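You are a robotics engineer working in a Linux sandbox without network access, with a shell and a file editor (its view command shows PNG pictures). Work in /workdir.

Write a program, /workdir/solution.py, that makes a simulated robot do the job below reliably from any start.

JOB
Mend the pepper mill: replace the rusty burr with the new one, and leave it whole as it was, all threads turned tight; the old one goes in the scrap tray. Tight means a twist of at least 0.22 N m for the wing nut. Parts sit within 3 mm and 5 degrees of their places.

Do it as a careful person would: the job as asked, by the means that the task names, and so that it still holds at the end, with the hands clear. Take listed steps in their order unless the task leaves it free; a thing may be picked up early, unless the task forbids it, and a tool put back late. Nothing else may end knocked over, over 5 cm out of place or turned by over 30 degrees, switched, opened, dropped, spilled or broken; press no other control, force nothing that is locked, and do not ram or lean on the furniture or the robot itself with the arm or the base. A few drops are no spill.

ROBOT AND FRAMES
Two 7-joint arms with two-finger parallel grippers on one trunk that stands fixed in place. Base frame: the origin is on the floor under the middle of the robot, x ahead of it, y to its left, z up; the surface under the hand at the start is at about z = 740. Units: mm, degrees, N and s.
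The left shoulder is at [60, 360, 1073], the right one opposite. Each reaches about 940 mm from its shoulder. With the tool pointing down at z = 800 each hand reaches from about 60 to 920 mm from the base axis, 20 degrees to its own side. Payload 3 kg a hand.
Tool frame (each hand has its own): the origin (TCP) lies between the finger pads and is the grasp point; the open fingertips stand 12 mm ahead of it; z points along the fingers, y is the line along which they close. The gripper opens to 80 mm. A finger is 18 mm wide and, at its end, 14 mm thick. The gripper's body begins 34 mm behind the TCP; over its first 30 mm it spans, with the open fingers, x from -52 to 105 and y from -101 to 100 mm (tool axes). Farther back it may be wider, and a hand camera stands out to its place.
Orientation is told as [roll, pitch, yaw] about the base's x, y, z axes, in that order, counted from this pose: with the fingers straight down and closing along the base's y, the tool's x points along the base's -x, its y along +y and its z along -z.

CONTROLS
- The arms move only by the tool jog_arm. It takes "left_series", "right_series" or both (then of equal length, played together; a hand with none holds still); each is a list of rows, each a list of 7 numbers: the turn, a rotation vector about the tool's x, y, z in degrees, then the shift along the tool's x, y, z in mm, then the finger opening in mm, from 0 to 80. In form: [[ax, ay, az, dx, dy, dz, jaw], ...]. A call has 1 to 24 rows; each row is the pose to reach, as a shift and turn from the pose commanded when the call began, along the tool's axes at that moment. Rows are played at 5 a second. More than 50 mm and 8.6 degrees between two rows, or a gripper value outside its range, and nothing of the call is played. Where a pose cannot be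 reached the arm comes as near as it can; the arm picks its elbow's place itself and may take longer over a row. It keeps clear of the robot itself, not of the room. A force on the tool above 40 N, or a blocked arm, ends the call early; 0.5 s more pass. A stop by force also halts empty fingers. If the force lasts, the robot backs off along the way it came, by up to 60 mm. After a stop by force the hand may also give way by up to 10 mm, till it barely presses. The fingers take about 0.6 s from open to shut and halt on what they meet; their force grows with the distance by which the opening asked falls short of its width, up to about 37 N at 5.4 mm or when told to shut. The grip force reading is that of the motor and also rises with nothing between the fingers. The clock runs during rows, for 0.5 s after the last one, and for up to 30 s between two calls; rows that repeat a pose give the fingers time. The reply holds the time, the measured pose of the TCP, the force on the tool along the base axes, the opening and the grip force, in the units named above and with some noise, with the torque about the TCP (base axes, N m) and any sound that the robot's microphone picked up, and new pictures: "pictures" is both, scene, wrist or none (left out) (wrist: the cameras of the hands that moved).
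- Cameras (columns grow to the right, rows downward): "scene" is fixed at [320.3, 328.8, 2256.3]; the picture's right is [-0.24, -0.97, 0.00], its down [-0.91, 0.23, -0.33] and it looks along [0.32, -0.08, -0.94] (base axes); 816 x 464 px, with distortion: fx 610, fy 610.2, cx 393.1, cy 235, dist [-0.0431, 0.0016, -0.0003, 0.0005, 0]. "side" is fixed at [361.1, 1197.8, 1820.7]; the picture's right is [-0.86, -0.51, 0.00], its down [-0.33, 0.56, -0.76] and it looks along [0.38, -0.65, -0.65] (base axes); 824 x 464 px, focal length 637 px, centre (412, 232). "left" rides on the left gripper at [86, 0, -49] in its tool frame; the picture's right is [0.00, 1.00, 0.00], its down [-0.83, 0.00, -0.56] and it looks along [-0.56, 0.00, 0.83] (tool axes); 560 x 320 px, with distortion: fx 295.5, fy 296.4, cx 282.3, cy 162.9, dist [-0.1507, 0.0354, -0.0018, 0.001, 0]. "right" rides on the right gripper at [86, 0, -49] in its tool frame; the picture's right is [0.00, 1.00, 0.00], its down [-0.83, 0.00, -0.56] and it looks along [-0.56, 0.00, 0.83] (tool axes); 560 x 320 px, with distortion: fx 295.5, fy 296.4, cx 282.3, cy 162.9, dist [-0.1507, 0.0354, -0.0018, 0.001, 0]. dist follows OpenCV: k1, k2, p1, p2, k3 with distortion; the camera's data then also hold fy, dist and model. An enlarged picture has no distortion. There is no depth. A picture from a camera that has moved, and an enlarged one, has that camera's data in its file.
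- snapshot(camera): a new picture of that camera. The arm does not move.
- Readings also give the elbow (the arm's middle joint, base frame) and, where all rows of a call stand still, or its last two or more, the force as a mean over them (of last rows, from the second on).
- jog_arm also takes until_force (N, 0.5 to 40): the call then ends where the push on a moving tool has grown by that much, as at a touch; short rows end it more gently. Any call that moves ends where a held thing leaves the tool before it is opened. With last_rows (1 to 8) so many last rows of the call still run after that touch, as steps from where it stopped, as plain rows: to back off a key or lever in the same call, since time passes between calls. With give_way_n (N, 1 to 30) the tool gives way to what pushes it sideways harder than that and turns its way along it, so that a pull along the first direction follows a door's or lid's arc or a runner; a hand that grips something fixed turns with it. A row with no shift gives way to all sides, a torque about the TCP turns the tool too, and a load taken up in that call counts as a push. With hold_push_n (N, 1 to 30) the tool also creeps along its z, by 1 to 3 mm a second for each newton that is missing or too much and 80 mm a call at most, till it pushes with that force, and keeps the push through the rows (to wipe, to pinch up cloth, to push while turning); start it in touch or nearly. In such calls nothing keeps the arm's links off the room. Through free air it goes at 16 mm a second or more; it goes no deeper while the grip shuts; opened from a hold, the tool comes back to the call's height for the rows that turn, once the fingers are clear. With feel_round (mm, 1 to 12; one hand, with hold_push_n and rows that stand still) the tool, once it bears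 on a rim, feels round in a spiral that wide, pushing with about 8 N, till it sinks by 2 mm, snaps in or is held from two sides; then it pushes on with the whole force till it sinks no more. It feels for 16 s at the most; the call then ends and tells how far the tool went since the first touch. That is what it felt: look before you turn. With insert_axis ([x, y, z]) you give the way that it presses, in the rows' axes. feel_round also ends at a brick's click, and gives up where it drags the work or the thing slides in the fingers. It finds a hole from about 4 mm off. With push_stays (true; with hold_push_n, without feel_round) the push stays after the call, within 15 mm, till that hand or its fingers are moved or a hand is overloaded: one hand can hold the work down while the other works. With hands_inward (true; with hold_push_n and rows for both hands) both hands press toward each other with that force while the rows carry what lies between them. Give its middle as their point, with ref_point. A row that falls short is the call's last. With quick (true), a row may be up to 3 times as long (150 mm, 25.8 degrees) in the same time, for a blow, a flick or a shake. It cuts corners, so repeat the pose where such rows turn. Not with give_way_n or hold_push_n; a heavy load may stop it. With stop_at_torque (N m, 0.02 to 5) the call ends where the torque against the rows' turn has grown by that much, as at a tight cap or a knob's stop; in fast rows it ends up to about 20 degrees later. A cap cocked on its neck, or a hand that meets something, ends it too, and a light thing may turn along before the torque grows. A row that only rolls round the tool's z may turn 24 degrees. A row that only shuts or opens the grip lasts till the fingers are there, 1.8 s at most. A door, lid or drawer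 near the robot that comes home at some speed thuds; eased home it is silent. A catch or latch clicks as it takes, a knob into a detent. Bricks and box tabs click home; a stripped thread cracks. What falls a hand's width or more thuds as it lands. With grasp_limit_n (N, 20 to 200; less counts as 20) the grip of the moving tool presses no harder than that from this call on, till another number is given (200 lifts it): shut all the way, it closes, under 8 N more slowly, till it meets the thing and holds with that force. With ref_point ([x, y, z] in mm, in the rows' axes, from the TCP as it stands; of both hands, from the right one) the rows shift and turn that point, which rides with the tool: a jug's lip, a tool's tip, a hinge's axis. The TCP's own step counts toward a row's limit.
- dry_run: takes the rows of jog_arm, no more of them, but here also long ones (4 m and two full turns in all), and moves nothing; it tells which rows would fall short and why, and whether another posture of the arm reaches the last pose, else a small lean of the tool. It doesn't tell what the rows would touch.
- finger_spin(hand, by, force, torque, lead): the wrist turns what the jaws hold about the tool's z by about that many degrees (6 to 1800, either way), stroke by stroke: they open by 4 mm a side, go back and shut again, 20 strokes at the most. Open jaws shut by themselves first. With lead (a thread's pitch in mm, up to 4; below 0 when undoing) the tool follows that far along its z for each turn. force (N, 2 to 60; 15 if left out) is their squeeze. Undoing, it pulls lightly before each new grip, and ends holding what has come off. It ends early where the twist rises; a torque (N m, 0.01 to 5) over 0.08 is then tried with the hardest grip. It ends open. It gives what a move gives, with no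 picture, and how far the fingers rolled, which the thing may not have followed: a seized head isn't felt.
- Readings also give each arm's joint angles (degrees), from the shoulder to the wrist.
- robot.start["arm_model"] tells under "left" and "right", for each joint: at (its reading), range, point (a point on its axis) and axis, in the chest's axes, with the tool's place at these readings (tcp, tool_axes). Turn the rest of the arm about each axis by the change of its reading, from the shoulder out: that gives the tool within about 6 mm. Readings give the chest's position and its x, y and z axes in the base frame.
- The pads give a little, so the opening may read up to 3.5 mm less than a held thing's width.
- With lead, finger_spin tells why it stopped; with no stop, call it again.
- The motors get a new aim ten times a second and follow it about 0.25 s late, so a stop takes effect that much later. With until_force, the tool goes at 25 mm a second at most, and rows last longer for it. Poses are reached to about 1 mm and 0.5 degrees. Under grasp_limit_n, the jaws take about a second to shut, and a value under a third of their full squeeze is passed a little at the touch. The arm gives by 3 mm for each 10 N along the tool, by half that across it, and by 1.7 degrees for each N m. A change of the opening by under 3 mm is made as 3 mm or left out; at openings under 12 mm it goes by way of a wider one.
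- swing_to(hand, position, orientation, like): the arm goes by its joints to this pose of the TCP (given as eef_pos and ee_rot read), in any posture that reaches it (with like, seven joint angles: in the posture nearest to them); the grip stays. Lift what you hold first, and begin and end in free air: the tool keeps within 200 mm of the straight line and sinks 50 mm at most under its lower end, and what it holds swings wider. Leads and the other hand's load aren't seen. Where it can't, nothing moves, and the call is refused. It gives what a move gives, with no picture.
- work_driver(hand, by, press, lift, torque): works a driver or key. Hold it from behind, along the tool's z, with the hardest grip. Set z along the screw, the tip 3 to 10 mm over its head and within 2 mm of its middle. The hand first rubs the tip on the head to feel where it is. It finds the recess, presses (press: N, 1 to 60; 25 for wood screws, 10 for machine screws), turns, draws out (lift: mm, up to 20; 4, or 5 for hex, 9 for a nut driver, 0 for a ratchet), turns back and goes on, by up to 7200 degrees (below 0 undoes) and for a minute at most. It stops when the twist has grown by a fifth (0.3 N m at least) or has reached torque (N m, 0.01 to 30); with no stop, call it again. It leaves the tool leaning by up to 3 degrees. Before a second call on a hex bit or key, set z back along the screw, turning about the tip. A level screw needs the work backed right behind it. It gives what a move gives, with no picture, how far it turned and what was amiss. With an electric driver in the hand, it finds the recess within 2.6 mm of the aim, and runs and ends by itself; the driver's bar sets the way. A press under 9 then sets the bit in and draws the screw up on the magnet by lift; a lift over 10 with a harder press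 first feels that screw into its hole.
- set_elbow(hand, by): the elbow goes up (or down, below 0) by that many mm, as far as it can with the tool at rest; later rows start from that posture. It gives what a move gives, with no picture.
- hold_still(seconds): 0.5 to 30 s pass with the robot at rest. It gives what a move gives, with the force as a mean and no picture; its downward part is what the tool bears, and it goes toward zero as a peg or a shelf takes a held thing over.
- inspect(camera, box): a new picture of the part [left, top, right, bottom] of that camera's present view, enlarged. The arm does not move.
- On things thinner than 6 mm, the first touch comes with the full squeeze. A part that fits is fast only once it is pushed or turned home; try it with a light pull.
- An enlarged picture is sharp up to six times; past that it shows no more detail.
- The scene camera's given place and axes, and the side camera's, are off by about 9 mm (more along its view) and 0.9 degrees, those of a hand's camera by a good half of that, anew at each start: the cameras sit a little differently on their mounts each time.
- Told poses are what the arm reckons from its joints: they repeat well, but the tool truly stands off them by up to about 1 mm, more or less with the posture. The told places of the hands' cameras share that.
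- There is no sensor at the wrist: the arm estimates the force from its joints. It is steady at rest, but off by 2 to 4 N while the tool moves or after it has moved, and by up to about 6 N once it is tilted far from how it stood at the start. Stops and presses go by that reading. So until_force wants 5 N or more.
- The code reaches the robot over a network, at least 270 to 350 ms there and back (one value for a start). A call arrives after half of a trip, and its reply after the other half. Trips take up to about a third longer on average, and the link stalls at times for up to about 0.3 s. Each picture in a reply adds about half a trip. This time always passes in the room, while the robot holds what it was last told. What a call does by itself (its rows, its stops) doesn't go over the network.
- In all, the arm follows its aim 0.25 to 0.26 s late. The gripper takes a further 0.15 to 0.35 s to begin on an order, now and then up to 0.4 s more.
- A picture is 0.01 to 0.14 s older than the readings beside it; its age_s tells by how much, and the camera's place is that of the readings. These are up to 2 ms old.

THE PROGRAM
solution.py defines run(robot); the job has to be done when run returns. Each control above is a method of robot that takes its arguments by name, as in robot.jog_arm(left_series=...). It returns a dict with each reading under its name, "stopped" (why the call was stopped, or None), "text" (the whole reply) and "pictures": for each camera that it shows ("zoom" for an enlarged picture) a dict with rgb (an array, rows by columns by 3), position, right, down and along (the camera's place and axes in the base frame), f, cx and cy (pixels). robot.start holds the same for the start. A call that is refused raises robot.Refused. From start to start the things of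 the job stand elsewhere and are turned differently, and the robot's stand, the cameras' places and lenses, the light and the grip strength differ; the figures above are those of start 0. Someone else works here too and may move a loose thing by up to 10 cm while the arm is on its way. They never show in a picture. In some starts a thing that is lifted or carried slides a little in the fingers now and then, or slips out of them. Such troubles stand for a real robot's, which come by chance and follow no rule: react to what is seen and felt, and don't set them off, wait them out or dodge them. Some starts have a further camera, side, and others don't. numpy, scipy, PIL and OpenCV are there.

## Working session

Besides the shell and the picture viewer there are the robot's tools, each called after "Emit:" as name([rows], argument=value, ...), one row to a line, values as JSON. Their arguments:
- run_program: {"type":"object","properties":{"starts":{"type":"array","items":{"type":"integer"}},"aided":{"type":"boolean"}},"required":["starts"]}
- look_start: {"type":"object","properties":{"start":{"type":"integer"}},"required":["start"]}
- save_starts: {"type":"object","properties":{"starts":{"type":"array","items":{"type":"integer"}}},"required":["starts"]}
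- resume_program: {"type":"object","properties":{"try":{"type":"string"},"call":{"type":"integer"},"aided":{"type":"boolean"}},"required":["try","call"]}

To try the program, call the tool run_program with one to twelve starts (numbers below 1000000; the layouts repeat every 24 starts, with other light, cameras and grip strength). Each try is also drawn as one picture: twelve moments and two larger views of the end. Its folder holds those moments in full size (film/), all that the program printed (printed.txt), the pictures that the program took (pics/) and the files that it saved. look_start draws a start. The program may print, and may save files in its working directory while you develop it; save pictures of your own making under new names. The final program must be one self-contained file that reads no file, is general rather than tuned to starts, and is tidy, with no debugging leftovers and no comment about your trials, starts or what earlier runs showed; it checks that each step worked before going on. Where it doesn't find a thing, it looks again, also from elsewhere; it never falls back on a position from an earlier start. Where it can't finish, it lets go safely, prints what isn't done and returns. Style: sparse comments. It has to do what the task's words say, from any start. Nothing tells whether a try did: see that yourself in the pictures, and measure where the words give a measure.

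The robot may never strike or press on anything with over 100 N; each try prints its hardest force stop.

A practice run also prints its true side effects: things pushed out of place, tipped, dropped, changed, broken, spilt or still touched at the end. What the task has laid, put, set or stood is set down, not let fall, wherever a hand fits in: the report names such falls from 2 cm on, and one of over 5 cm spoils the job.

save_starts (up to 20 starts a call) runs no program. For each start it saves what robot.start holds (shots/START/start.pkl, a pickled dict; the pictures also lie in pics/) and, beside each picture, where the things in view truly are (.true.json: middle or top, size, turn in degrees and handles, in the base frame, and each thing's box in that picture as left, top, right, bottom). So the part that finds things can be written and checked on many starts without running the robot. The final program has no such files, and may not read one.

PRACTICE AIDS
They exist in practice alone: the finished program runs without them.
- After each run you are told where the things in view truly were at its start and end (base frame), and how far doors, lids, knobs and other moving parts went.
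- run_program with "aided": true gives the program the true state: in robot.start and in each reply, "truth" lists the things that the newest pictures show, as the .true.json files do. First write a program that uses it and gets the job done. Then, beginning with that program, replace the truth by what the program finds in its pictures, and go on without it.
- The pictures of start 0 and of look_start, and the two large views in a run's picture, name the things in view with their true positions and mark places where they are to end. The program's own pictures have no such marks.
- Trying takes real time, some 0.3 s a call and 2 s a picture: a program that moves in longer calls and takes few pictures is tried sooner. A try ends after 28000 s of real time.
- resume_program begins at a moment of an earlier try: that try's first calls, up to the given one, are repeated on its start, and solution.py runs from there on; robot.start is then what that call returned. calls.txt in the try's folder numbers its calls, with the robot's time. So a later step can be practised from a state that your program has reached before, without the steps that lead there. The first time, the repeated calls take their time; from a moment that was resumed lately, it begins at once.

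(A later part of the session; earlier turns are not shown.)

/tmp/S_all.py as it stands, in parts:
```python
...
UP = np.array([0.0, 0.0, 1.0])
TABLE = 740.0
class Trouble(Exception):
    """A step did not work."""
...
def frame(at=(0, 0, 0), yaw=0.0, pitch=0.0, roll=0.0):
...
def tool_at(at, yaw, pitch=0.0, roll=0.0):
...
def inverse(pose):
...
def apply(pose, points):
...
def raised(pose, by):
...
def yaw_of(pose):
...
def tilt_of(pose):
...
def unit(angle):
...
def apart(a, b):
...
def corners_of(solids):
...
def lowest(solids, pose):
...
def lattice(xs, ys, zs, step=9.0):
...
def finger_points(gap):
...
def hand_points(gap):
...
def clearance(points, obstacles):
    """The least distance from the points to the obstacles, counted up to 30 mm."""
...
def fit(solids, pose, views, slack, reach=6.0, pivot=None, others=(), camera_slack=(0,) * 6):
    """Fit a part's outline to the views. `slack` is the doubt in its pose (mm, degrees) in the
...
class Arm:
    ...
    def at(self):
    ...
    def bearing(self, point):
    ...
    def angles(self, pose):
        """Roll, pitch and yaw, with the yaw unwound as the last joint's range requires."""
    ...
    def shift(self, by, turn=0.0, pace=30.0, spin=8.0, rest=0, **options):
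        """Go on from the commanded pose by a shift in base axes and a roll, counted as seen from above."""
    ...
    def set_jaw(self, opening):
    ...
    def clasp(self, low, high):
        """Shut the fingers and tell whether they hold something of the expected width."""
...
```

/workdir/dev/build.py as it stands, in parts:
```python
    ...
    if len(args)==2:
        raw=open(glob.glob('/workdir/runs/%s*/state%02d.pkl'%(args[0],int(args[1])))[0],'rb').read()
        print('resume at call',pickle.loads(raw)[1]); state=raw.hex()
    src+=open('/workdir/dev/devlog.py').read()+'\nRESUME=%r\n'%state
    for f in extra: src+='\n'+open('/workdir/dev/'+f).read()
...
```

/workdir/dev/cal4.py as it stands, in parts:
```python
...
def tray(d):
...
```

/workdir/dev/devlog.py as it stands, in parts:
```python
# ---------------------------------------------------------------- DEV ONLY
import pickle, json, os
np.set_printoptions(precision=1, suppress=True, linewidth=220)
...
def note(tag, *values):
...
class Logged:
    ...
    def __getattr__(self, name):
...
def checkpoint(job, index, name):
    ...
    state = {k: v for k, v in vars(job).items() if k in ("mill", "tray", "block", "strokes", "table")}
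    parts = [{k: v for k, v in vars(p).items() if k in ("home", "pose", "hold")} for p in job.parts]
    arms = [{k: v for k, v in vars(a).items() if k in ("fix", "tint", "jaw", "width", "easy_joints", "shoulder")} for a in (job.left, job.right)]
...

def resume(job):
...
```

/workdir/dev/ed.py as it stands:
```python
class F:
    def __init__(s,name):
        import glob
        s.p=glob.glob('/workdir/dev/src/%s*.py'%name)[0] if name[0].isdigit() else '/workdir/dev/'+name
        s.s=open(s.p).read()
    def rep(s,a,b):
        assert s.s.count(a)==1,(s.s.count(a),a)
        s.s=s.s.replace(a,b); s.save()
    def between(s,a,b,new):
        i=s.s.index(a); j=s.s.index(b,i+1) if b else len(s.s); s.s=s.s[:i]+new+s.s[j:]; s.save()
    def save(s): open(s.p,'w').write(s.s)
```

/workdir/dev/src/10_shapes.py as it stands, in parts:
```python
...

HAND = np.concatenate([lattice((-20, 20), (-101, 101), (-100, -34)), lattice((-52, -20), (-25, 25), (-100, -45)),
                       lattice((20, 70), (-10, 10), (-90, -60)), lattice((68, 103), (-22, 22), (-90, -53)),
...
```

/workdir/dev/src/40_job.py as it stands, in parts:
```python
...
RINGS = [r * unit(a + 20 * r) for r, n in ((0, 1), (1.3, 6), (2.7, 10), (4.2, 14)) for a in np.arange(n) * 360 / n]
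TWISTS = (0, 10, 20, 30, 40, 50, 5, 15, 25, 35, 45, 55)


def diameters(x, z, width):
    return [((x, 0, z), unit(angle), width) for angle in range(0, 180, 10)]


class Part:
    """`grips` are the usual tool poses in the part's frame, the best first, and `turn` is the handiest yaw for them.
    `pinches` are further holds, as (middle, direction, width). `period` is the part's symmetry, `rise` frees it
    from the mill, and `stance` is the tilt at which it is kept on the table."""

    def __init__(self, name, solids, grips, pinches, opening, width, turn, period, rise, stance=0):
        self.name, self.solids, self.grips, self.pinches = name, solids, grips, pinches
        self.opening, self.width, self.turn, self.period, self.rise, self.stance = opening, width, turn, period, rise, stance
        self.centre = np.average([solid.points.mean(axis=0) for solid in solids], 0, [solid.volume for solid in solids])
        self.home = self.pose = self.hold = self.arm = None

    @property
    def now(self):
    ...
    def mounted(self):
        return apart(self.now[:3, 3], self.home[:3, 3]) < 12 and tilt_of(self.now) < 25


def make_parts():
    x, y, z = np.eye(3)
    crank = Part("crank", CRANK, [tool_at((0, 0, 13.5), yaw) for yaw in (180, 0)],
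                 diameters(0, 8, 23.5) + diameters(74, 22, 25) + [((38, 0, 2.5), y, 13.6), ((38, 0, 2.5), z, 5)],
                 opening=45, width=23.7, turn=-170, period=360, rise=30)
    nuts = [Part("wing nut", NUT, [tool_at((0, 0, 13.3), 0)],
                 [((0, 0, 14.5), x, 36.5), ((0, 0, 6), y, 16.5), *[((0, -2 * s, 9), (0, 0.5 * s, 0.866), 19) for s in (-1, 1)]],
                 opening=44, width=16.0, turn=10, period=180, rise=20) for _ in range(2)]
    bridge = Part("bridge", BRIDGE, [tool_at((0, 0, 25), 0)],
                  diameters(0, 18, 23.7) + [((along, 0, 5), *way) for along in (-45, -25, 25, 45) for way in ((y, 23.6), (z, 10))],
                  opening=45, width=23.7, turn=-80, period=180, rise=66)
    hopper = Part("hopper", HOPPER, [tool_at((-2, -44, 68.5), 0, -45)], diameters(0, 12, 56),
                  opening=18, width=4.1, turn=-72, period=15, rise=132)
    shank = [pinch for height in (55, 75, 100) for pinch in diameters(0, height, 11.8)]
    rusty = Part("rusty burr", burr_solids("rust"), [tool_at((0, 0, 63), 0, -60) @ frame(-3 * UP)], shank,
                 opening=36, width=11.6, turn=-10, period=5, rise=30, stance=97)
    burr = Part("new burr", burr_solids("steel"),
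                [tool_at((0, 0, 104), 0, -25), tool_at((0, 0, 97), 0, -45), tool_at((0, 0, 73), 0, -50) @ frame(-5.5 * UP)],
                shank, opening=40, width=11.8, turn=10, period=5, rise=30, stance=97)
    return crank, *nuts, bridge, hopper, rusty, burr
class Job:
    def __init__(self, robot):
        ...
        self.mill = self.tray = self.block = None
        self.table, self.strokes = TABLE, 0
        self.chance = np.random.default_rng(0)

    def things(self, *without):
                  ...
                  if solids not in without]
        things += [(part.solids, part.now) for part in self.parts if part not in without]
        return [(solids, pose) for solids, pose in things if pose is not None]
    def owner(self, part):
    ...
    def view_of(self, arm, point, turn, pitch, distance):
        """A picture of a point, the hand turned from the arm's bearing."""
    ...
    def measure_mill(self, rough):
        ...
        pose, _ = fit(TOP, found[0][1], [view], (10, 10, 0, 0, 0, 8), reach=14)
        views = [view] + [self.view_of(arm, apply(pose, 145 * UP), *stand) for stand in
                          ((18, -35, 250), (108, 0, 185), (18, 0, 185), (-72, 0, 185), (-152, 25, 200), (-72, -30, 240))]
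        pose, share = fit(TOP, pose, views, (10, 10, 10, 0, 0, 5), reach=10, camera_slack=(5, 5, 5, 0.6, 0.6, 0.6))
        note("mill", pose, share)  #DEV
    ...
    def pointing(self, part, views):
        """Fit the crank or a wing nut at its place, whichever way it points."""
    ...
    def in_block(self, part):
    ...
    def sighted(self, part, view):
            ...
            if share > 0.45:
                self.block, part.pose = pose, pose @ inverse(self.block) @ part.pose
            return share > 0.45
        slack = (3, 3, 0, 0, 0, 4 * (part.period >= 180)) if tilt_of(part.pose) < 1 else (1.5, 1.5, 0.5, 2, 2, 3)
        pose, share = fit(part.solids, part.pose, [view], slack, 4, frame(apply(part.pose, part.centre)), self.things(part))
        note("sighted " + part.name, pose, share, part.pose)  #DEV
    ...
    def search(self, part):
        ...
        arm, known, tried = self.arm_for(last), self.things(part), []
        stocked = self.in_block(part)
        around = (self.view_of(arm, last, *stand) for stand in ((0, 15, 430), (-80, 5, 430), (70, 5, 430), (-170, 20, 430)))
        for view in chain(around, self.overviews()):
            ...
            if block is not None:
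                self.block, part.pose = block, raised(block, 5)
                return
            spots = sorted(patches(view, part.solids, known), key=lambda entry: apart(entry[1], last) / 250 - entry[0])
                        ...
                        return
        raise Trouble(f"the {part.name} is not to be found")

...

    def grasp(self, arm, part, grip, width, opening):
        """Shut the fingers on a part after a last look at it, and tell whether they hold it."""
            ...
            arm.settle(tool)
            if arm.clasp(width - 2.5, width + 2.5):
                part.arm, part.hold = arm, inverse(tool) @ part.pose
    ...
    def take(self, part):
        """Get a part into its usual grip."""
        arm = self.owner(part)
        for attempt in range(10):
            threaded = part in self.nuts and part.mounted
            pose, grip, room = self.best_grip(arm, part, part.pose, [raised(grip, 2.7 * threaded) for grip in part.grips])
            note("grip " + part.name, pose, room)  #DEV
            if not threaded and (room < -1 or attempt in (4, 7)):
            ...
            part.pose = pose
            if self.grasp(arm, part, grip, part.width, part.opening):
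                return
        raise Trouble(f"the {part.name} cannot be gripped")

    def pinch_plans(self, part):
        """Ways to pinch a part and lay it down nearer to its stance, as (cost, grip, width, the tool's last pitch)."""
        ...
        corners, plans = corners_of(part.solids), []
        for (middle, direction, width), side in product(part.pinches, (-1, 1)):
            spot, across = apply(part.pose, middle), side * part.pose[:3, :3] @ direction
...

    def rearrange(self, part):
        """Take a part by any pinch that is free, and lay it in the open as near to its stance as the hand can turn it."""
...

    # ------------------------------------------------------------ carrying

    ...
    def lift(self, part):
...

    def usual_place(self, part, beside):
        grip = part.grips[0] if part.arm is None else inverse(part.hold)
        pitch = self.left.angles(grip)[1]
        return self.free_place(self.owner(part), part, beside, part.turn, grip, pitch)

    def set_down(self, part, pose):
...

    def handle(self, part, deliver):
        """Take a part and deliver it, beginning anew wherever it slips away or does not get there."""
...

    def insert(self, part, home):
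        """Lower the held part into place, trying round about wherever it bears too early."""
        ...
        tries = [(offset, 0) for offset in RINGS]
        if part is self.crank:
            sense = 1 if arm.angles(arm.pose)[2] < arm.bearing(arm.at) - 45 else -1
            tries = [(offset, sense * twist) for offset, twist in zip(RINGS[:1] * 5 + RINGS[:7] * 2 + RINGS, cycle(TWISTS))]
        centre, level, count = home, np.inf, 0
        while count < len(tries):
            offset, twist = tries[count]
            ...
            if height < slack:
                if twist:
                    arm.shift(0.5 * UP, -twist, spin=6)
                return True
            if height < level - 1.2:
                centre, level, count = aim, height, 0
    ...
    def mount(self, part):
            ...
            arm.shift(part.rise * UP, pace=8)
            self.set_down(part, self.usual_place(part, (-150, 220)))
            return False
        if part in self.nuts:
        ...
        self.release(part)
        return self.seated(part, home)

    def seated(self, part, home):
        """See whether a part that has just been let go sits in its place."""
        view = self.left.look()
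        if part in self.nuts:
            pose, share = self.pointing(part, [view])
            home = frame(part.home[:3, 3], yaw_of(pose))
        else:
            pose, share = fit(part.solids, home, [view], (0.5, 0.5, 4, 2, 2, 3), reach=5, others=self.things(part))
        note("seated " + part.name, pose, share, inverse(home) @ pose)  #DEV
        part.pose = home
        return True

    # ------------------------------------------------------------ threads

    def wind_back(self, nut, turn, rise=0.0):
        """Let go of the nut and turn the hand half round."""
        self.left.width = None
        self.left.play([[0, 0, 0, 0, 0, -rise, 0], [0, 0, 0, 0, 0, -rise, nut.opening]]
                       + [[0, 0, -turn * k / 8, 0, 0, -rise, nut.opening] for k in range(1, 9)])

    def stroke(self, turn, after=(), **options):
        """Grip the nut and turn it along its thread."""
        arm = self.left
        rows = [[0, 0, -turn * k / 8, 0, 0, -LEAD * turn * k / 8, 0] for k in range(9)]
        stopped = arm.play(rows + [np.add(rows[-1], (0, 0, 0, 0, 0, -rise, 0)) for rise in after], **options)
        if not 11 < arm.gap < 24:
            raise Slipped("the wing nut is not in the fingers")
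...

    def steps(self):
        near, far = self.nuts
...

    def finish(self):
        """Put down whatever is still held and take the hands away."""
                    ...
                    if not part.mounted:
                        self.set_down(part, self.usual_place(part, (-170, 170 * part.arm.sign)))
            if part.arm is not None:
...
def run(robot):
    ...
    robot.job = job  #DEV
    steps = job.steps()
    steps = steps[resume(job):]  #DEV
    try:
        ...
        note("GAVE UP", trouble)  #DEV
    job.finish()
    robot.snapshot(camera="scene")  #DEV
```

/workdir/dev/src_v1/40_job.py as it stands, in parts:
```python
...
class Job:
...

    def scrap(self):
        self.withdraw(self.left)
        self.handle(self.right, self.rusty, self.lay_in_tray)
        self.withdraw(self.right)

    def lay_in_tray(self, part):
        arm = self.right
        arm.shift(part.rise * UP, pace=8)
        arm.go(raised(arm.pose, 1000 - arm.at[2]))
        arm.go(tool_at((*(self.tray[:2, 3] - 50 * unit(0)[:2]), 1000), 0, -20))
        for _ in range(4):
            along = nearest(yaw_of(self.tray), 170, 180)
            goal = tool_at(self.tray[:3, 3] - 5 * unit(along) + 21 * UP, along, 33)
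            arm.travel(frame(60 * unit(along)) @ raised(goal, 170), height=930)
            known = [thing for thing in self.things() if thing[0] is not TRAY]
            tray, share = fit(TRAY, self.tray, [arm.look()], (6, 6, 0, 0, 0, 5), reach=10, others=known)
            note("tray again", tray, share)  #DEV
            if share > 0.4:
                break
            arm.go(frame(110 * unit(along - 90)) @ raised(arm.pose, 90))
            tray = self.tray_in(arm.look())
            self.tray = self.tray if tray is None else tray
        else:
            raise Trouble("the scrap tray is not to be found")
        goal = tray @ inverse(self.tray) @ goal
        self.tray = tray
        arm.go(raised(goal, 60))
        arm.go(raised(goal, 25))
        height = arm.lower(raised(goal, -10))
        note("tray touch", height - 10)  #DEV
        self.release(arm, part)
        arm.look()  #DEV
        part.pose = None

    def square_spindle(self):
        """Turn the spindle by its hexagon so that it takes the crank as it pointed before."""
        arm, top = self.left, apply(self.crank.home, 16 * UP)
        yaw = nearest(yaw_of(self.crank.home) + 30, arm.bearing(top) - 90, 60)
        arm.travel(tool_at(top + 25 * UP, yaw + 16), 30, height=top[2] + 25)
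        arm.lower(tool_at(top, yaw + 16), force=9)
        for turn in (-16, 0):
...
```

View /tmp/m1.png

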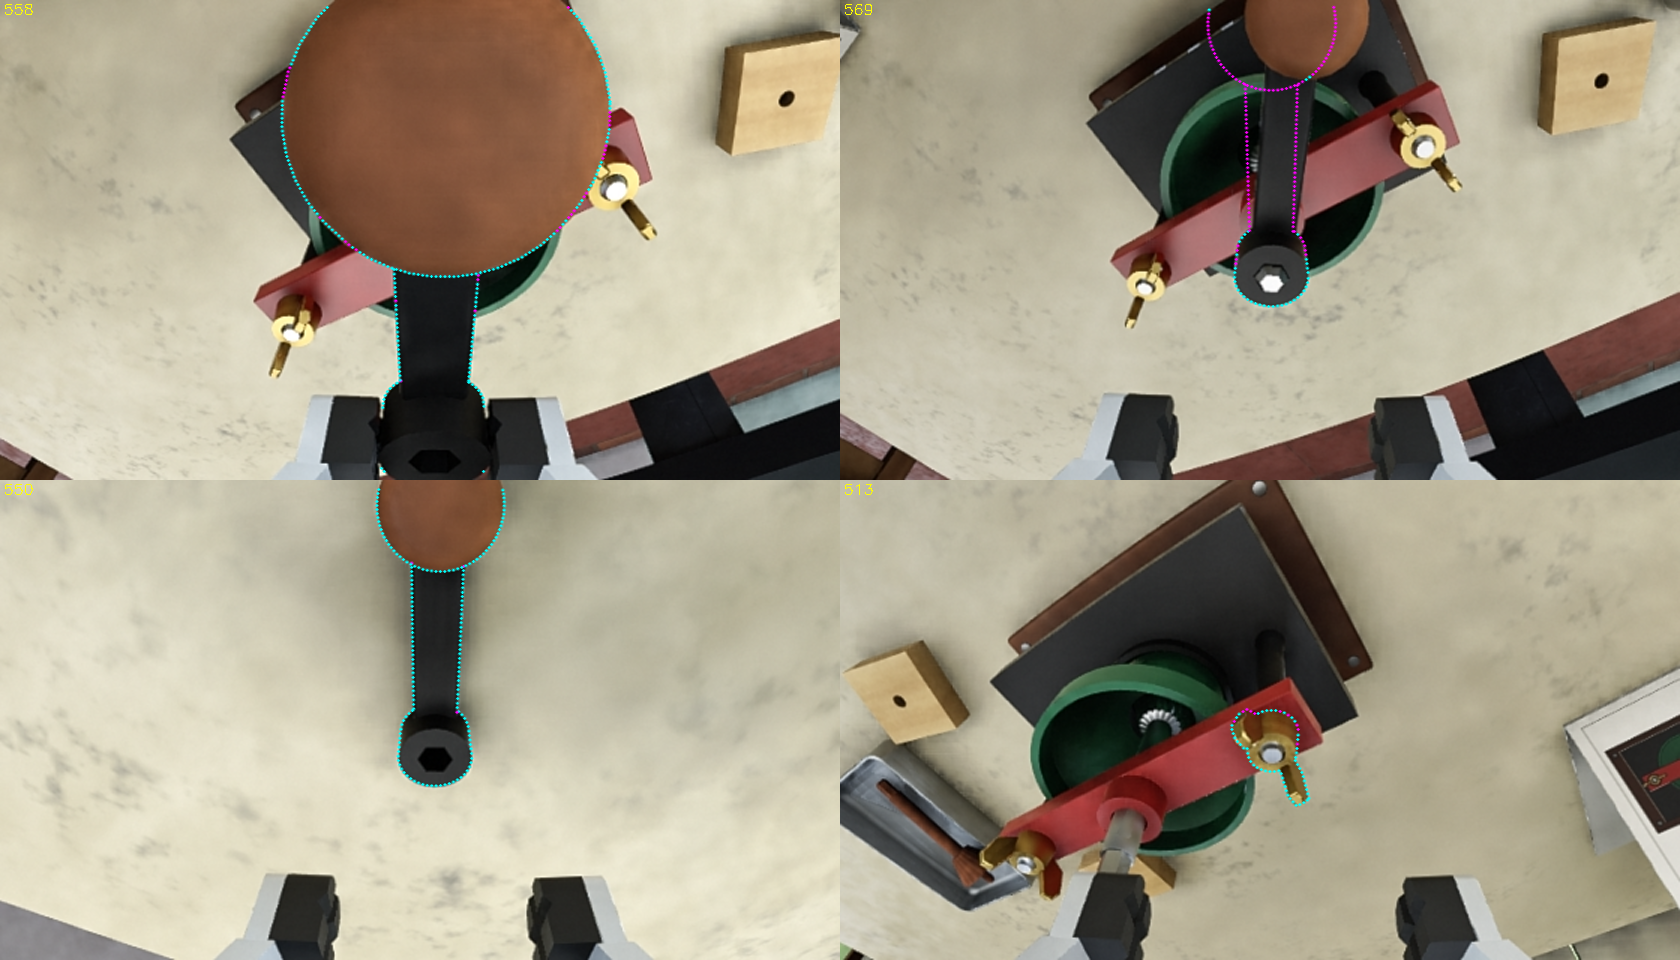

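```bash
cd /workdir && cat > /tmp/e.py <<'EOF'
import sys; sys.path.insert(0,'/workdir/dev')
from ed import F
f=F('10')
f.rep('''HAND = np.concatenate(''','''def filling(solids):
    corners = corners_of(solids)
    points = lattice(*zip(corners.min(axis=0), corners.max(axis=0)), 2.0)
    return points[np.any([(points @ solid.planes[:, :3].T + solid.planes[:, 3]).max(axis=1) < 0.5 for solid in solids], axis=0)]


HAND = np.concatenate(''')
f=F('40')
f.rep('''TWISTS = (0, 10, 20, 30, 40, 50, 5, 15, 25, 35, 45, 55)
''','''TWISTS = (0, 10, 20, 30, 40, 50, 5, 15, 25, 35, 45, 55)
HEX_PLAY = 7.0
ROUND_ABOUT = ((18, 0, 185), (-72, 0, 185), (-152, 25, 200), (108, 0, 185))


class OutOfReach(Trouble):
    """A loose part cannot be seen or gripped."""
''')
f.rep('''        self.home = self.pose = self.hold = self.arm = None
''','''        self.home = self.pose = self.hold = self.arm = None
        self.lost = self.done = False
''')
f.rep('''        return apart(self.now[:3, 3], self.home[:3, 3]) < 12 and tilt_of(self.now) < 25
''','''        return not self.lost and apart(self.now[:3, 3], self.home[:3, 3]) < 12 and tilt_of(self.now) < 25
''')
f.rep('''for part in self.parts if part not in without]''','''for part in self.parts if part not in without and not part.lost]''')
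f.rep('''        views = [view] + [self.view_of(arm, apply(pose, 145 * UP), *stand) for stand in
                          ((18, -35, 250), (108, 0, 185), (18, 0, 185), (-72, 0, 185), (-152, 25, 200), (-72, -30, 240))]
''','''        views = [view] + [self.view_of(arm, apply(pose, 145 * UP), *stand) for stand in ((18, -35, 250), *ROUND_ABOUT[::-1], (-72, -30, 240))]
''')
f.rep('''ROUND_ABOUT = ((18, 0, 185), (-72, 0, 185), (-152, 25, 200), (108, 0, 185))''','''ROUND_ABOUT = ((108, 0, 185), (18, 0, 185), (-72, 0, 185), (-152, 25, 200))''')
f.rep('''*ROUND_ABOUT[::-1]''','''*ROUND_ABOUT''')
f.rep('''        stocked = self.in_block(part)
''','''        stocked, part.lost = self.in_block(part), True
''')
f.rep('''                self.block, part.pose = block, raised(block, 5)
''','''                self.block, part.pose, part.lost = block, raised(block, 5), False
''')
f.rep('''        raise Trouble(f"the {part.name} is not to be found")''','''        raise OutOfReach(f"the {part.name} is not to be found")''')
f.rep('''        part.pose = pose
        return True

    # ------------------------------------------------------------ gripping''','''        part.pose, part.lost = pose, False
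        return True

    def on_table(self, part):
        return not part.lost and lowest(part.solids, part.pose) < self.table + 6

    # ------------------------------------------------------------ gripping''')
f.rep('''    def grasp(self, arm, part, grip, width, opening):''','''    def grasp(self, arm, part, grip, widths, opening):''')
f.rep('''arm.clasp(width - 2.5, width + 2.5)''','''arm.clasp(*widths)''')
f.rep('''        arm = self.owner(part)
        for attempt in range(10):
''','''        arm = self.owner(part)
        if part.lost:
            self.search(part)
        for attempt in range(10):
''')
f.rep('''self.grasp(arm, part, grip, part.width, part.opening)''','''self.grasp(arm, part, grip, (part.width - 2.5, part.width + 2.5), part.opening)''')
f.rep('''        raise Trouble(f"the {part.name} cannot be gripped")
''','''        raise OutOfReach(f"the {part.name} cannot be gripped")

    def skew_pinches(self, part):
        """Pinches from all sides, which turn the part as the fingers shut."""
        points, pinches = filling(part.solids), []
        for middle, angle in product({tuple(part.centre), *[pinch[0] for pinch in part.pinches]}, range(0, 180, 20)):
            across, along = unit(angle) @ part.pose[:3, :3], unit(angle + 90) @ part.pose[:3, :3]
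            between = (points[np.abs((points - middle) @ along) < 9] - middle) @ across
            if len(between) and np.ptp(between) < 62:
                pinches.append((middle + across * (between.min() + between.max()) / 2, across, np.ptp(between)))
        return pinches
''')
f.rep('''    def pinch_plans(self, part):''','''    def pinch_plans(self, part, pinches):''')
f.rep('''product(part.pinches, (-1, 1)):''','''product(pinches, (-1, 1)):''')
f.between('''    def rearrange(self, part):''','''    # ------------------------------------------------------------ carrying''','''    def free_pinch(self, part, pinches):
        itself = [(part.solids, part.pose)]
        options = [(cost + 25 * (arm is not self.owner(part)) + 4 * self.chance.random(), arm, *plan)
                   for cost, *plan in self.pinch_plans(part, pinches) for arm in (self.left, self.right)]
        for _, arm, grip, width, pitch in sorted(options, key=lambda option: option[0]):
            tool, opening = part.pose @ grip, width + 14
            if self.room(arm, part, tool, opening) > 1.5:
                way = [apply(raised(tool, by), hand_points(opening)) for by in (0, 8, 16)] + [apply(tool, finger_points(width + 3))]
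                if clearance(np.concatenate(way), itself) > 1:
                    return arm, grip, width, pitch
        return None

    def rearrange(self, part):
        """Take a part by any pinch that is free, and lay it in the open as near to its stance as the hand can turn it."""
        plan = self.free_pinch(part, part.pinches) or self.free_pinch(part, self.skew_pinches(part))
        if plan is None:
            raise OutOfReach(f"the {part.name} lies where no hand can take it")
        arm, grip, width, pitch = plan
        note("rearrange " + part.name, part.pose, arm.side, part.pose @ grip, width, pitch)  #DEV
        place = self.free_place(arm, part, (-170, 100 * (arm.sign + self.owner(part).sign) - 30), -85, grip, pitch)
        if self.grasp(arm, part, grip, (2.5, width + 4), width + 14):
            arm.shift(25 * UP, pace=8)
            self.set_down(part, place)
            self.search(part)

''')
f.between('''    def handle(self, part, deliver):''','''    def insert(self, part, home):''','''    def handle(self, part, deliver, settled=lambda part: False):
        """Take a part and deliver it, beginning anew wherever it slips away or does not get there."""
        for _ in range(8):
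            try:
                if part.arm is None:
                    self.take(part)
                if deliver(part):
                    return
            except Slipped:
                arm, part.pose, part.arm = part.arm, part.now, None
                note("SLIPPED " + part.name, part.pose)  #DEV
                arm.set_jaw(part.opening)
                self.search(part)
                if settled(part):
                    return
            except Blocked as trouble:
                note("BLOCKED " + part.name, trouble)  #DEV
                for arm in (self.left, self.right):
                    if arm.at[2] < self.table + 220:
                        with suppress(Slipped):
                            arm.shift(30 * UP, pace=8)
        raise Trouble(f"the {part.name} does not get to its place")

    def park(self, part):
        place = self.usual_place(part)

        def lay_aside(part):
            self.lift(part)
            pose, _, room = self.best_grip(part.arm, part, place, [inverse(part.hold)])
            self.set_down(part, pose if room > 0 else self.usual_place(part))
            return True

        self.handle(part, lay_aside, self.on_table)

    def take_off(self, part):
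        """Park a part of the mill. If it falls where the other parts bar the way, it is left for later."""
        if part.mounted:
            part.done = False
            try:
                self.park(part)
            except OutOfReach:
                note("LEFT FOR LATER " + part.name)  #DEV
                if part.mounted:
                    raise

    def clear_base(self):
        """Fetch whatever has fallen onto the mill."""
        for part in self.parts[:5]:
            if not self.on_table(part):
                self.search(part)
            if not self.on_table(part):
                self.park(part)

''')
f.rep('''    def usual_place(self, part, beside):
        grip = part.grips[0] if part.arm is None else inverse(part.hold)
        pitch = self.left.angles(grip)[1]
        return self.free_place(self.owner(part), part, beside, part.turn, grip, pitch)
''','''    def usual_place(self, part):
        grip = part.grips[0] if part.arm is None else inverse(part.hold)
        pitch = self.left.angles(frame(pitch=-part.stance) @ grip)[1] if not part.stance else 35
        return self.free_place(self.owner(part), part, part.beside, part.turn, grip, pitch)
''')
f.rep('''                if twist:
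                    arm.shift(0.5 * UP, -twist, spin=6)
                return True
''','''                if part is self.crank:
                    for turn in (-twist - HEX_PLAY, 2 * HEX_PLAY, -HEX_PLAY):
                        arm.shift(0.2 * UP, turn, spin=5)
                return True
''')
f.rep('''            self.set_down(part, self.usual_place(part, (-150, 220)))
''','''            self.set_down(part, self.usual_place(part))
''')
f.between('''        return self.seated(part, home)''','''    # ------------------------------------------------------------ threads''','''        return self.seated(part, home)

    def seated(self, part, home):
        """See whether a part that has just been let go sits in its place."""
        views = []
        for stands in (ROUND_ABOUT[2:0:-1], ROUND_ABOUT[::3]):
            views += [self.view_of(self.left, apply(self.mill, 145 * UP), *stand) for stand in stands]
            if part in (self.crank, *self.nuts):
                pose, share = self.pointing(part, views)
            else:
                pose, share = fit(part.solids, home, views, (1, 1, 3, 2, 2, 3), reach=5, others=self.things(part))
            note("seated " + part.name, pose, share, inverse(home) @ pose)  #DEV
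            askew = part is self.crank and abs(yaw_of(inverse(home) @ pose)) > 4
            if share > 0.35 and np.linalg.norm((pose - home)[:3, 3]) < 3.2 and tilt_of(pose) < 5 and not askew:
                part.pose = frame(home[:3, 3], yaw_of(pose))
                return True
        if share > 0.5:
            part.pose = pose
        else:
            self.search(part)
        return False

    def put_on(self, part):
        if not part.done:
            self.handle(part, self.mount)
            part.done = True

''')
f.between('''    def steps(self):''','''    def finish(self):''','''    def scrap(self):
        """Lay the rusty burr in the tray. Should it fall in, it is laid down anew if a hand can get at it."""
        if not self.rusty.done:
            try:
                self.handle(self.rusty, self.lay_in_tray)
            except OutOfReach:
                if self.rusty.lost or not self.in_tray(self.rusty):
                    raise
            self.rusty.done = True

    def steps(self):
        near, far = self.nuts
        return [("take off the crank", self.take_off, self.crank),
                ("take off the first wing nut", self.take_off, near),
                ("take off the second wing nut", self.take_off, far),
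                ("take off the bridge", self.take_off, self.bridge),
                ("take off the hopper", self.take_off, self.hopper),
                ("clear the base", self.clear_base),
                ("lay the rusty burr in the tray", self.scrap),
                ("put in the new burr", self.put_on, self.burr),
                ("put on the hopper", self.put_on, self.hopper),
                ("put on the bridge", self.put_on, self.bridge),
                ("screw on the first wing nut", self.put_on, far),
                ("screw on the second wing nut", self.put_on, near),
                ("tighten both wing nuts fully", self.retighten),
                ("put on the crank", self.put_on, self.crank)]

    def mend(self):
        """Work through the steps. A part that has fallen into the mill is got out by taking the mill apart again."""
        self.to_do = [("find the mill, the tray and the new burr", self.survey)] + self.steps()
        self.to_do = self.to_do[resume(self):]  #DEV
        spare_rounds = 2
        while self.to_do:
            checkpoint(self, 15 - len(self.to_do), self.to_do[0][0])  #DEV
            _, action, *parts = self.to_do[0]
            try:
                action(*parts)
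                self.to_do.pop(0)
            except OutOfReach as trouble:
                note("OUT OF REACH", trouble)  #DEV
                if not (spare_rounds and parts and apart(parts[0].pose[:3, 3], self.mill[:3, 3]) < 200):
                    raise
                self.to_do, spare_rounds = self.steps(), spare_rounds - 1

''')
f.rep('''self.set_down(part, self.usual_place(part, (-170, 170 * part.arm.sign)))''','''self.set_down(part, self.usual_place(part))''')
f.rep('''        self.table, self.strokes = TABLE, 0
''','''        self.table, self.strokes, self.to_do = TABLE, 0, []
''')
f.between('''    steps = job.steps()
''','''    job.finish()''','''    try:
        job.mend()
        print("The mill is mended.")
    except Exception as trouble:
        print(f"Stopped: {trouble}. Not done: {'; '.join(step[0] for step in job.to_do)}.")
        note("GAVE UP", traceback.format_exc())  #DEV
''')
# parts: wished parking place
f.rep('''`rise` frees it
    from the mill, and `stance` is the tilt at which it is kept on the table."""''','''`rise` frees it
    from the mill, `beside` is where it is best parked, counted from the mill, and `stance` is its tilt there."""''')
f.rep('''period, rise, stance=0):
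        self.name, self.solids, self.grips, self.pinches = name, solids, grips, pinches
        self.opening, self.width, self.turn, self.period, self.rise, self.stance = opening, width, turn, period, rise, stance
''','''period, rise, beside, stance=0):
        self.name, self.solids, self.grips, self.pinches = name, solids, grips, pinches
        self.opening, self.width, self.turn, self.period = opening, width, turn, period
        self.rise, self.beside, self.stance = rise, beside, stance
''')
f.rep('period=360, rise=30)','period=360, rise=30, beside=(-90, 430))')
f.rep('period=180, rise=20) for _ in range(2)]','period=180, rise=20, beside=(-185, y)) for y in (340, 250)]')
f.rep('''    x, y, z = np.eye(3)
''','''    x, y, z = np.eye(3)
''')
f.rep('beside=(-185, y)) for y in (340, 250)]','beside=(-185, aside)) for aside in (340, 250)]')
f.rep('period=180, rise=66)','period=180, rise=66, beside=(-70, 240))')
f.rep('period=15, rise=132)','period=15, rise=132, beside=(-160, 120))')
f.rep('turn=-10, period=5, rise=30, stance=97)','turn=-10, period=5, rise=30, beside=(-170, -300), stance=97)')
f.rep('turn=10, period=5, rise=30, stance=97)','turn=10, period=5, rise=30, beside=(-170, 0), stance=97)')
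f=F('devlog.py')
f.rep('import pickle, json, os','import pickle, json, os, traceback')
f.rep('("home", "pose", "hold")','("home", "pose", "hold", "lost", "done")')
EOF
python /tmp/e.py; grep -n "def usual_place" -A5 dev/src/40_job.py
```

```text
439:    def usual_place(self, part):
440-        grip = part.grips[0] if part.arm is None else inverse(part.hold)
441-        pitch = self.left.angles(frame(pitch=-part.stance) @ grip)[1] if not part.stance else 35
442-        return self.free_place(self.owner(part), part, part.beside, part.turn, grip, pitch)
443-
444-    def set_down(self, part, pose):
```

```bash
cd /workdir && cat > /tmp/e.py <<'EOF'
import sys; sys.path.insert(0,'/workdir/dev')
from ed import F
f=F('40')
f.rep('''        pitch = self.left.angles(frame(pitch=-part.stance) @ grip)[1] if not part.stance else 35
        return self.free_place(self.owner(part), part, part.beside, part.turn, grip, pitch)
''','''        if part is self.burr:
            return frame(self.block[:3, 3] + 5 * UP, self.left.bearing(self.block[:3, 3]) - yaw_of(grip @ tool_at((0, 0, 0), 0)))
        return self.free_place(self.owner(part), part, part.beside, part.turn, grip, self.left.angles(grip)[1] + part.stance)
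''')
f.rep('''turn=10, period=5, rise=30, beside=(-170, 0), stance=97)''','''turn=10, period=5, rise=30, beside=None, stance=97)''')
EOF
python /tmp/e.py
cat > dev/inject.py <<'EOF'
# DEV: let go of carried parts at random, to practise the recovery
import time as _time
INJECT = dict(rate=1 / 70, most=5)
_rng = np.random.default_rng(int(_time.time() * 1000) % 2 ** 31)
_Base = Logged


class Logged(_Base):
    drops = 0

    def jog_arm(self, **kw):
        plain = _Base.__getattr__(self, "jog_arm")
        side = "left" if "left_series" in kw else "right"
        rows, job = kw[side + "_series"], self.__dict__.get("job")
        held = [p for p in job.parts if p.arm is not None and p.arm.side == side] if job else []
        if (held and held[0].arm.width is not None and len(kw) == 1 and len(rows) >= 3 and all(r[6] == 0 for r in rows)
                and np.linalg.norm(rows[-1][3:6]) > 18 and Logged.drops < INJECT["most"]
                and INJECT.get("only", "") in held[0].name and _rng.random() < INJECT["rate"] * len(rows)):
            k = int(_rng.integers(1, len(rows)))
            Logged.drops += 1
            plain(**{side + "_series": rows[:k]})
            note("INJECT " + held[0].name)
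            jaw = float(held[0].arm.width + 8)
            plain(**{side + "_series": [[0, 0, 0, 0, 0, 0, jaw]] * 3})
            return plain(**{side + "_series": [[0, 0, 0, 0, 0, 0, 0]] * 3})
        return plain(**kw)
EOF
cat > dev/brief.py <<'EOF'
"""brief.py RUN [regex]: the notable lines of each start's log"""
import sys,glob,re
pat=sys.argv[2] if len(sys.argv)>2 else 'INJECT|SLIPPED|BLOCKED|GAVE|Error|Trouble|Reach|missed|rearrange|examine|LATER|OUT OF|STOP(?!.*left the tool)'
for d in sorted(glob.glob('/workdir/runs/'+sys.argv[1]+'*')):
    print('##',d.split('/')[-1])
    for l in open(d+'/log.txt'):
        if re.search(pat,l): print(re.sub(r'\.\d+','',l.rstrip()[:4])+l.rstrip()[11:190])
EOF
python dev/build.py +inject.py && python dev/t_rearr.py 2>&1 | grep -B1 NONE
```

```text
1617 lines
```

Emit:
run_program(starts=[1,4,5,6,7,8], aided=true)

```text
start 1: the program ran to its end; ended at 994 s after 442 calls; force stops 0; side effects: mill hopper on the floor; mill bridge was dropped, not set down; mill hopper was dropped, not set down; picture: runs/033_start1/film.png
truly, at the start (base frame, mm): burr middle [701.0, -22.0, 813.0], turned -99.0 degrees; green hopper middle [800.0, 120.0, 840.0], turned -90.0 degrees; red bridge middle [800.0, 120.0, 883.0], turned -90.0 degrees; crank middle [833.0, 101.0, 927.0], turned -30.0 degrees; wing nut middle [800.0, 180.0, 892.0], turned -90.0 degrees; wing nut middle [800.0, 60.0, 892.0], turned -90.0 degrees; rusty burr middle [800.0, 120.0, 861.0], turned -90.0 degrees; scrap tray top [820.0, -195.0, 744.0], turned -90.0 degrees; spindle block middle [701.0, -22.0, 750.0], turned -99.0 degrees; scrap tray middle [820.0, -195.0, 754.0], turned -90.0 degrees
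truly, at the end (base frame, mm): burr middle [800.0, 120.0, 861.0], turned -90.0 degrees; red bridge middle [730.0, 359.0, 751.0], turned -79.0 degrees; crank middle [710.0, 550.0, 757.0], turned 27.0 degrees; wing nut middle [616.0, 460.0, 750.0], turned 21.0 degrees; wing nut middle [616.0, 370.0, 750.0], turned -12.0 degrees; rusty burr middle [822.0, -195.0, 756.0], turned 94.0 degrees; scrap tray top [820.0, -195.0, 744.0], turned -90.0 degrees
Stopped: Can't pickle <class '<run_path>.OutOfReach'>: import of module '<run_path>' failed. Not done: put on the hopper; put on the bridge; screw on the first wing nut; screw on the second wing nut; tighten both wing nuts fully; put on the crank.

start 4: the program ran to its end; ended at 1314 s after 604 calls; force stops 0; side effects: none; picture: runs/033_start4/film.png
truly, at the start (base frame, mm): burr middle [662.0, -29.0, 813.0], turned -118.0 degrees; green hopper middle [800.0, 120.0, 840.0], turned -90.0 degrees; red bridge middle [800.0, 120.0, 883.0], turned -90.0 degrees; crank middle [833.0, 101.0, 927.0], turned -30.0 degrees; wing nut middle [800.0, 180.0, 892.0], turned -90.0 degrees; wing nut middle [800.0, 60.0, 892.0], turned -90.0 degrees; rusty burr middle [800.0, 120.0, 861.0], turned -90.0 degrees; scrap tray top [820.0, -195.0, 744.0], turned -90.0 degrees; spindle block middle [662.0, -29.0, 750.0], turned -118.0 degrees; scrap tray middle [820.0, -195.0, 754.0], turned -90.0 degrees
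truly, at the end (base frame, mm): burr middle [800.0, 119.0, 861.0], turned -148.0 degrees; green hopper middle [801.0, 120.0, 840.0], turned -98.0 degrees; red bridge middle [801.0, 119.0, 883.0], turned -90.0 degrees; crank middle [834.0, 101.0, 927.0], turned -28.0 degrees; wing nut middle [800.0, 180.0, 893.0], turned 89.0 degrees; wing nut middle [800.0, 60.0, 892.0], turned -136.0 degrees; rusty burr middle [820.0, -196.0, 757.0], turned 91.0 degrees; scrap tray top [820.0, -195.0, 744.0], turned -90.0 degrees
The mill is mended.

start 5: the program ran to its end; ended at 1006 s after 512 calls; force stops 0; side effects: mill hopper on the floor; mill old burr was dropped, not set down; mill hopper was dropped, not set down; picture: runs/033_start5/film.png
truly, at the start (base frame, mm): burr middle [751.0, -54.0, 813.0], turned -115.0 degrees; green hopper middle [800.0, 120.0, 840.0], turned -90.0 degrees; red bridge middle [800.0, 120.0, 883.0], turned -90.0 degrees; crank middle [833.0, 101.0, 927.0], turned -30.0 degrees; wing nut middle [800.0, 180.0, 892.0], turned -90.0 degrees; wing nut middle [800.0, 60.0, 892.0], turned -90.0 degrees; rusty burr middle [800.0, 120.0, 861.0], turned -90.0 degrees; scrap tray top [820.0, -195.0, 744.0], turned -90.0 degrees; spindle block middle [751.0, -54.0, 750.0], turned -115.0 degrees
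truly, at the end (base frame, mm): burr middle [801.0, 120.0, 861.0], turned -105.0 degrees; green hopper middle [604.0, 489.0, 37.0], turned 87.0 degrees; red bridge middle [730.0, 360.0, 751.0], turned -80.0 degrees; crank middle [710.0, 550.0, 757.0], turned 27.0 degrees; wing nut middle [615.0, 459.0, 750.0], turned 21.0 degrees; wing nut middle [615.0, 369.0, 750.0], turned 1.0 degrees; rusty burr middle [819.0, -200.0, 757.0], turned 93.0 degrees; scrap tray top [820.0, -195.0, 744.0], turned -90.0 degrees
Stopped: Can't pickle <class '<run_path>.OutOfReach'>: import of module '<run_path>' failed. Not done: put on the hopper; put on the bridge; screw on the first wing nut; screw on the second wing nut; tighten both wing nuts fully; put on the crank.

start 6: the program ran to its end; ended at 1055 s after 442 calls; force stops 0; side effects: mill hopper on the floor; picture: runs/033_start6/film.png
truly, at the start (base frame, mm): burr middle [671.0, -23.0, 813.0], turned -85.0 degrees; green hopper middle [800.0, 120.0, 840.0], turned -90.0 degrees; red bridge middle [800.0, 120.0, 883.0], turned -90.0 degrees; crank middle [833.0, 101.0, 927.0], turned -30.0 degrees; wing nut middle [800.0, 180.0, 892.0], turned -90.0 degrees; wing nut middle [800.0, 60.0, 892.0], turned -90.0 degrees; rusty burr middle [800.0, 120.0, 861.0], turned -90.0 degrees; scrap tray top [820.0, -195.0, 744.0], turned -90.0 degrees; spindle block middle [671.0, -23.0, 750.0], turned -85.0 degrees; scrap tray middle [820.0, -195.0, 754.0], turned -90.0 degrees
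truly, at the end (base frame, mm): burr middle [671.0, -23.0, 813.0], turned -85.0 degrees; green hopper middle [376.0, 252.0, 32.0], turned -140.0 degrees; red bridge middle [609.0, 153.0, 751.0], turned 45.0 degrees; crank middle [710.0, 549.0, 757.0], turned 26.0 degrees; wing nut middle [607.0, 321.0, 748.0], turned 85.0 degrees; wing nut middle [635.0, 35.0, 748.0], turned 74.0 degrees; rusty burr middle [843.0, 84.0, 818.0], turned 139.0 degrees; scrap tray top [820.0, -195.0, 744.0], turned -90.0 degrees
Stopped: row 2 steps farther than a row can; nothing moved. Not done: take off the hopper; clear the base; lay the rusty burr in the tray; put in the new burr; put on the hopper; put on the bridge; screw on the first wing nut; screw on the second wing nut; tighten both wing nuts fully; put on the crank.

start 7: the program ran to its end; ended at 1765 s after 768 calls; force stops 0; side effects: none; picture: runs/033_start7/film.png
truly, at the start (base frame, mm): burr middle [661.0, -56.0, 813.0], turned -67.0 degrees; green hopper middle [800.0, 120.0, 840.0], turned -90.0 degrees; red bridge middle [800.0, 120.0, 883.0], turned -90.0 degrees; crank middle [833.0, 101.0, 927.0], turned -30.0 degrees; wing nut middle [800.0, 180.0, 892.0], turned -90.0 degrees; wing nut middle [800.0, 60.0, 892.0], turned -90.0 degrees; rusty burr middle [800.0, 120.0, 861.0], turned -90.0 degrees; scrap tray top [820.0, -195.0, 744.0], turned -90.0 degrees; spindle block middle [661.0, -56.0, 750.0], turned -67.0 degrees; scrap tray middle [820.0, -195.0, 754.0], turned -90.0 degrees
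truly, at the end (base frame, mm): burr middle [800.0, 119.0, 861.0], turned -49.0 degrees; green hopper middle [801.0, 120.0, 841.0], turned -91.0 degrees; red bridge middle [801.0, 119.0, 884.0], turned -90.0 degrees; crank middle [711.0, 550.0, 757.0], turned 27.0 degrees; wing nut middle [800.0, 180.0, 900.0], turned 92.0 degrees; wing nut middle [800.0, 60.0, 892.0], turned -116.0 degrees; rusty burr middle [820.0, -196.0, 756.0], turned 85.0 degrees; scrap tray top [819.0, -195.0, 744.0], turned -91.0 degrees
Stopped: Can't pickle <class '<run_path>.OutOfReach'>: import of module '<run_path>' failed. Not done: screw on the second wing nut; tighten both wing nuts fully; put on the crank.

start 8: the program ran to its end; ended at 871 s after 375 calls; force stops 0; side effects: mill old burr was dropped, not set down; picture: runs/033_start8/film.png
truly, at the start (base frame, mm): burr middle [700.0, -9.0, 813.0], turned -122.0 degrees; green hopper middle [800.0, 120.0, 840.0], turned -90.0 degrees; red bridge middle [800.0, 120.0, 883.0], turned -90.0 degrees; crank middle [833.0, 101.0, 927.0], turned -30.0 degrees; wing nut middle [800.0, 180.0, 892.0], turned -90.0 degrees; wing nut middle [800.0, 60.0, 892.0], turned -90.0 degrees; rusty burr middle [800.0, 120.0, 861.0], turned -90.0 degrees; scrap tray top [820.0, -195.0, 744.0], turned -90.0 degrees; spindle block middle [700.0, -9.0, 750.0], turned -122.0 degrees; scrap tray middle [820.0, -195.0, 754.0], turned -90.0 degrees
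truly, at the end (base frame, mm): burr middle [700.0, -9.0, 813.0], turned -122.0 degrees; green hopper middle [638.0, 239.0, 772.0], turned -82.0 degrees; red bridge middle [730.0, 359.0, 751.0], turned -80.0 degrees; crank middle [710.0, 549.0, 757.0], turned 26.0 degrees; wing nut middle [615.0, 461.0, 750.0], turned 24.0 degrees; wing nut middle [614.0, 370.0, 750.0], turned 14.0 degrees; rusty burr middle [730.0, -219.0, 775.0], turned 74.0 degrees; scrap tray top [820.0, -195.0, 744.0], turned -90.0 degrees
Stopped: Can't pickle <class '<run_path>.Blocked'>: import of module '<run_path>' failed. Not done: lay the rusty burr in the tray; put in the new burr; put on the hopper; put on the bridge; screw on the first wing nut; screw on the second wing nut; tighten both wing nuts fully; put on the crank.
```

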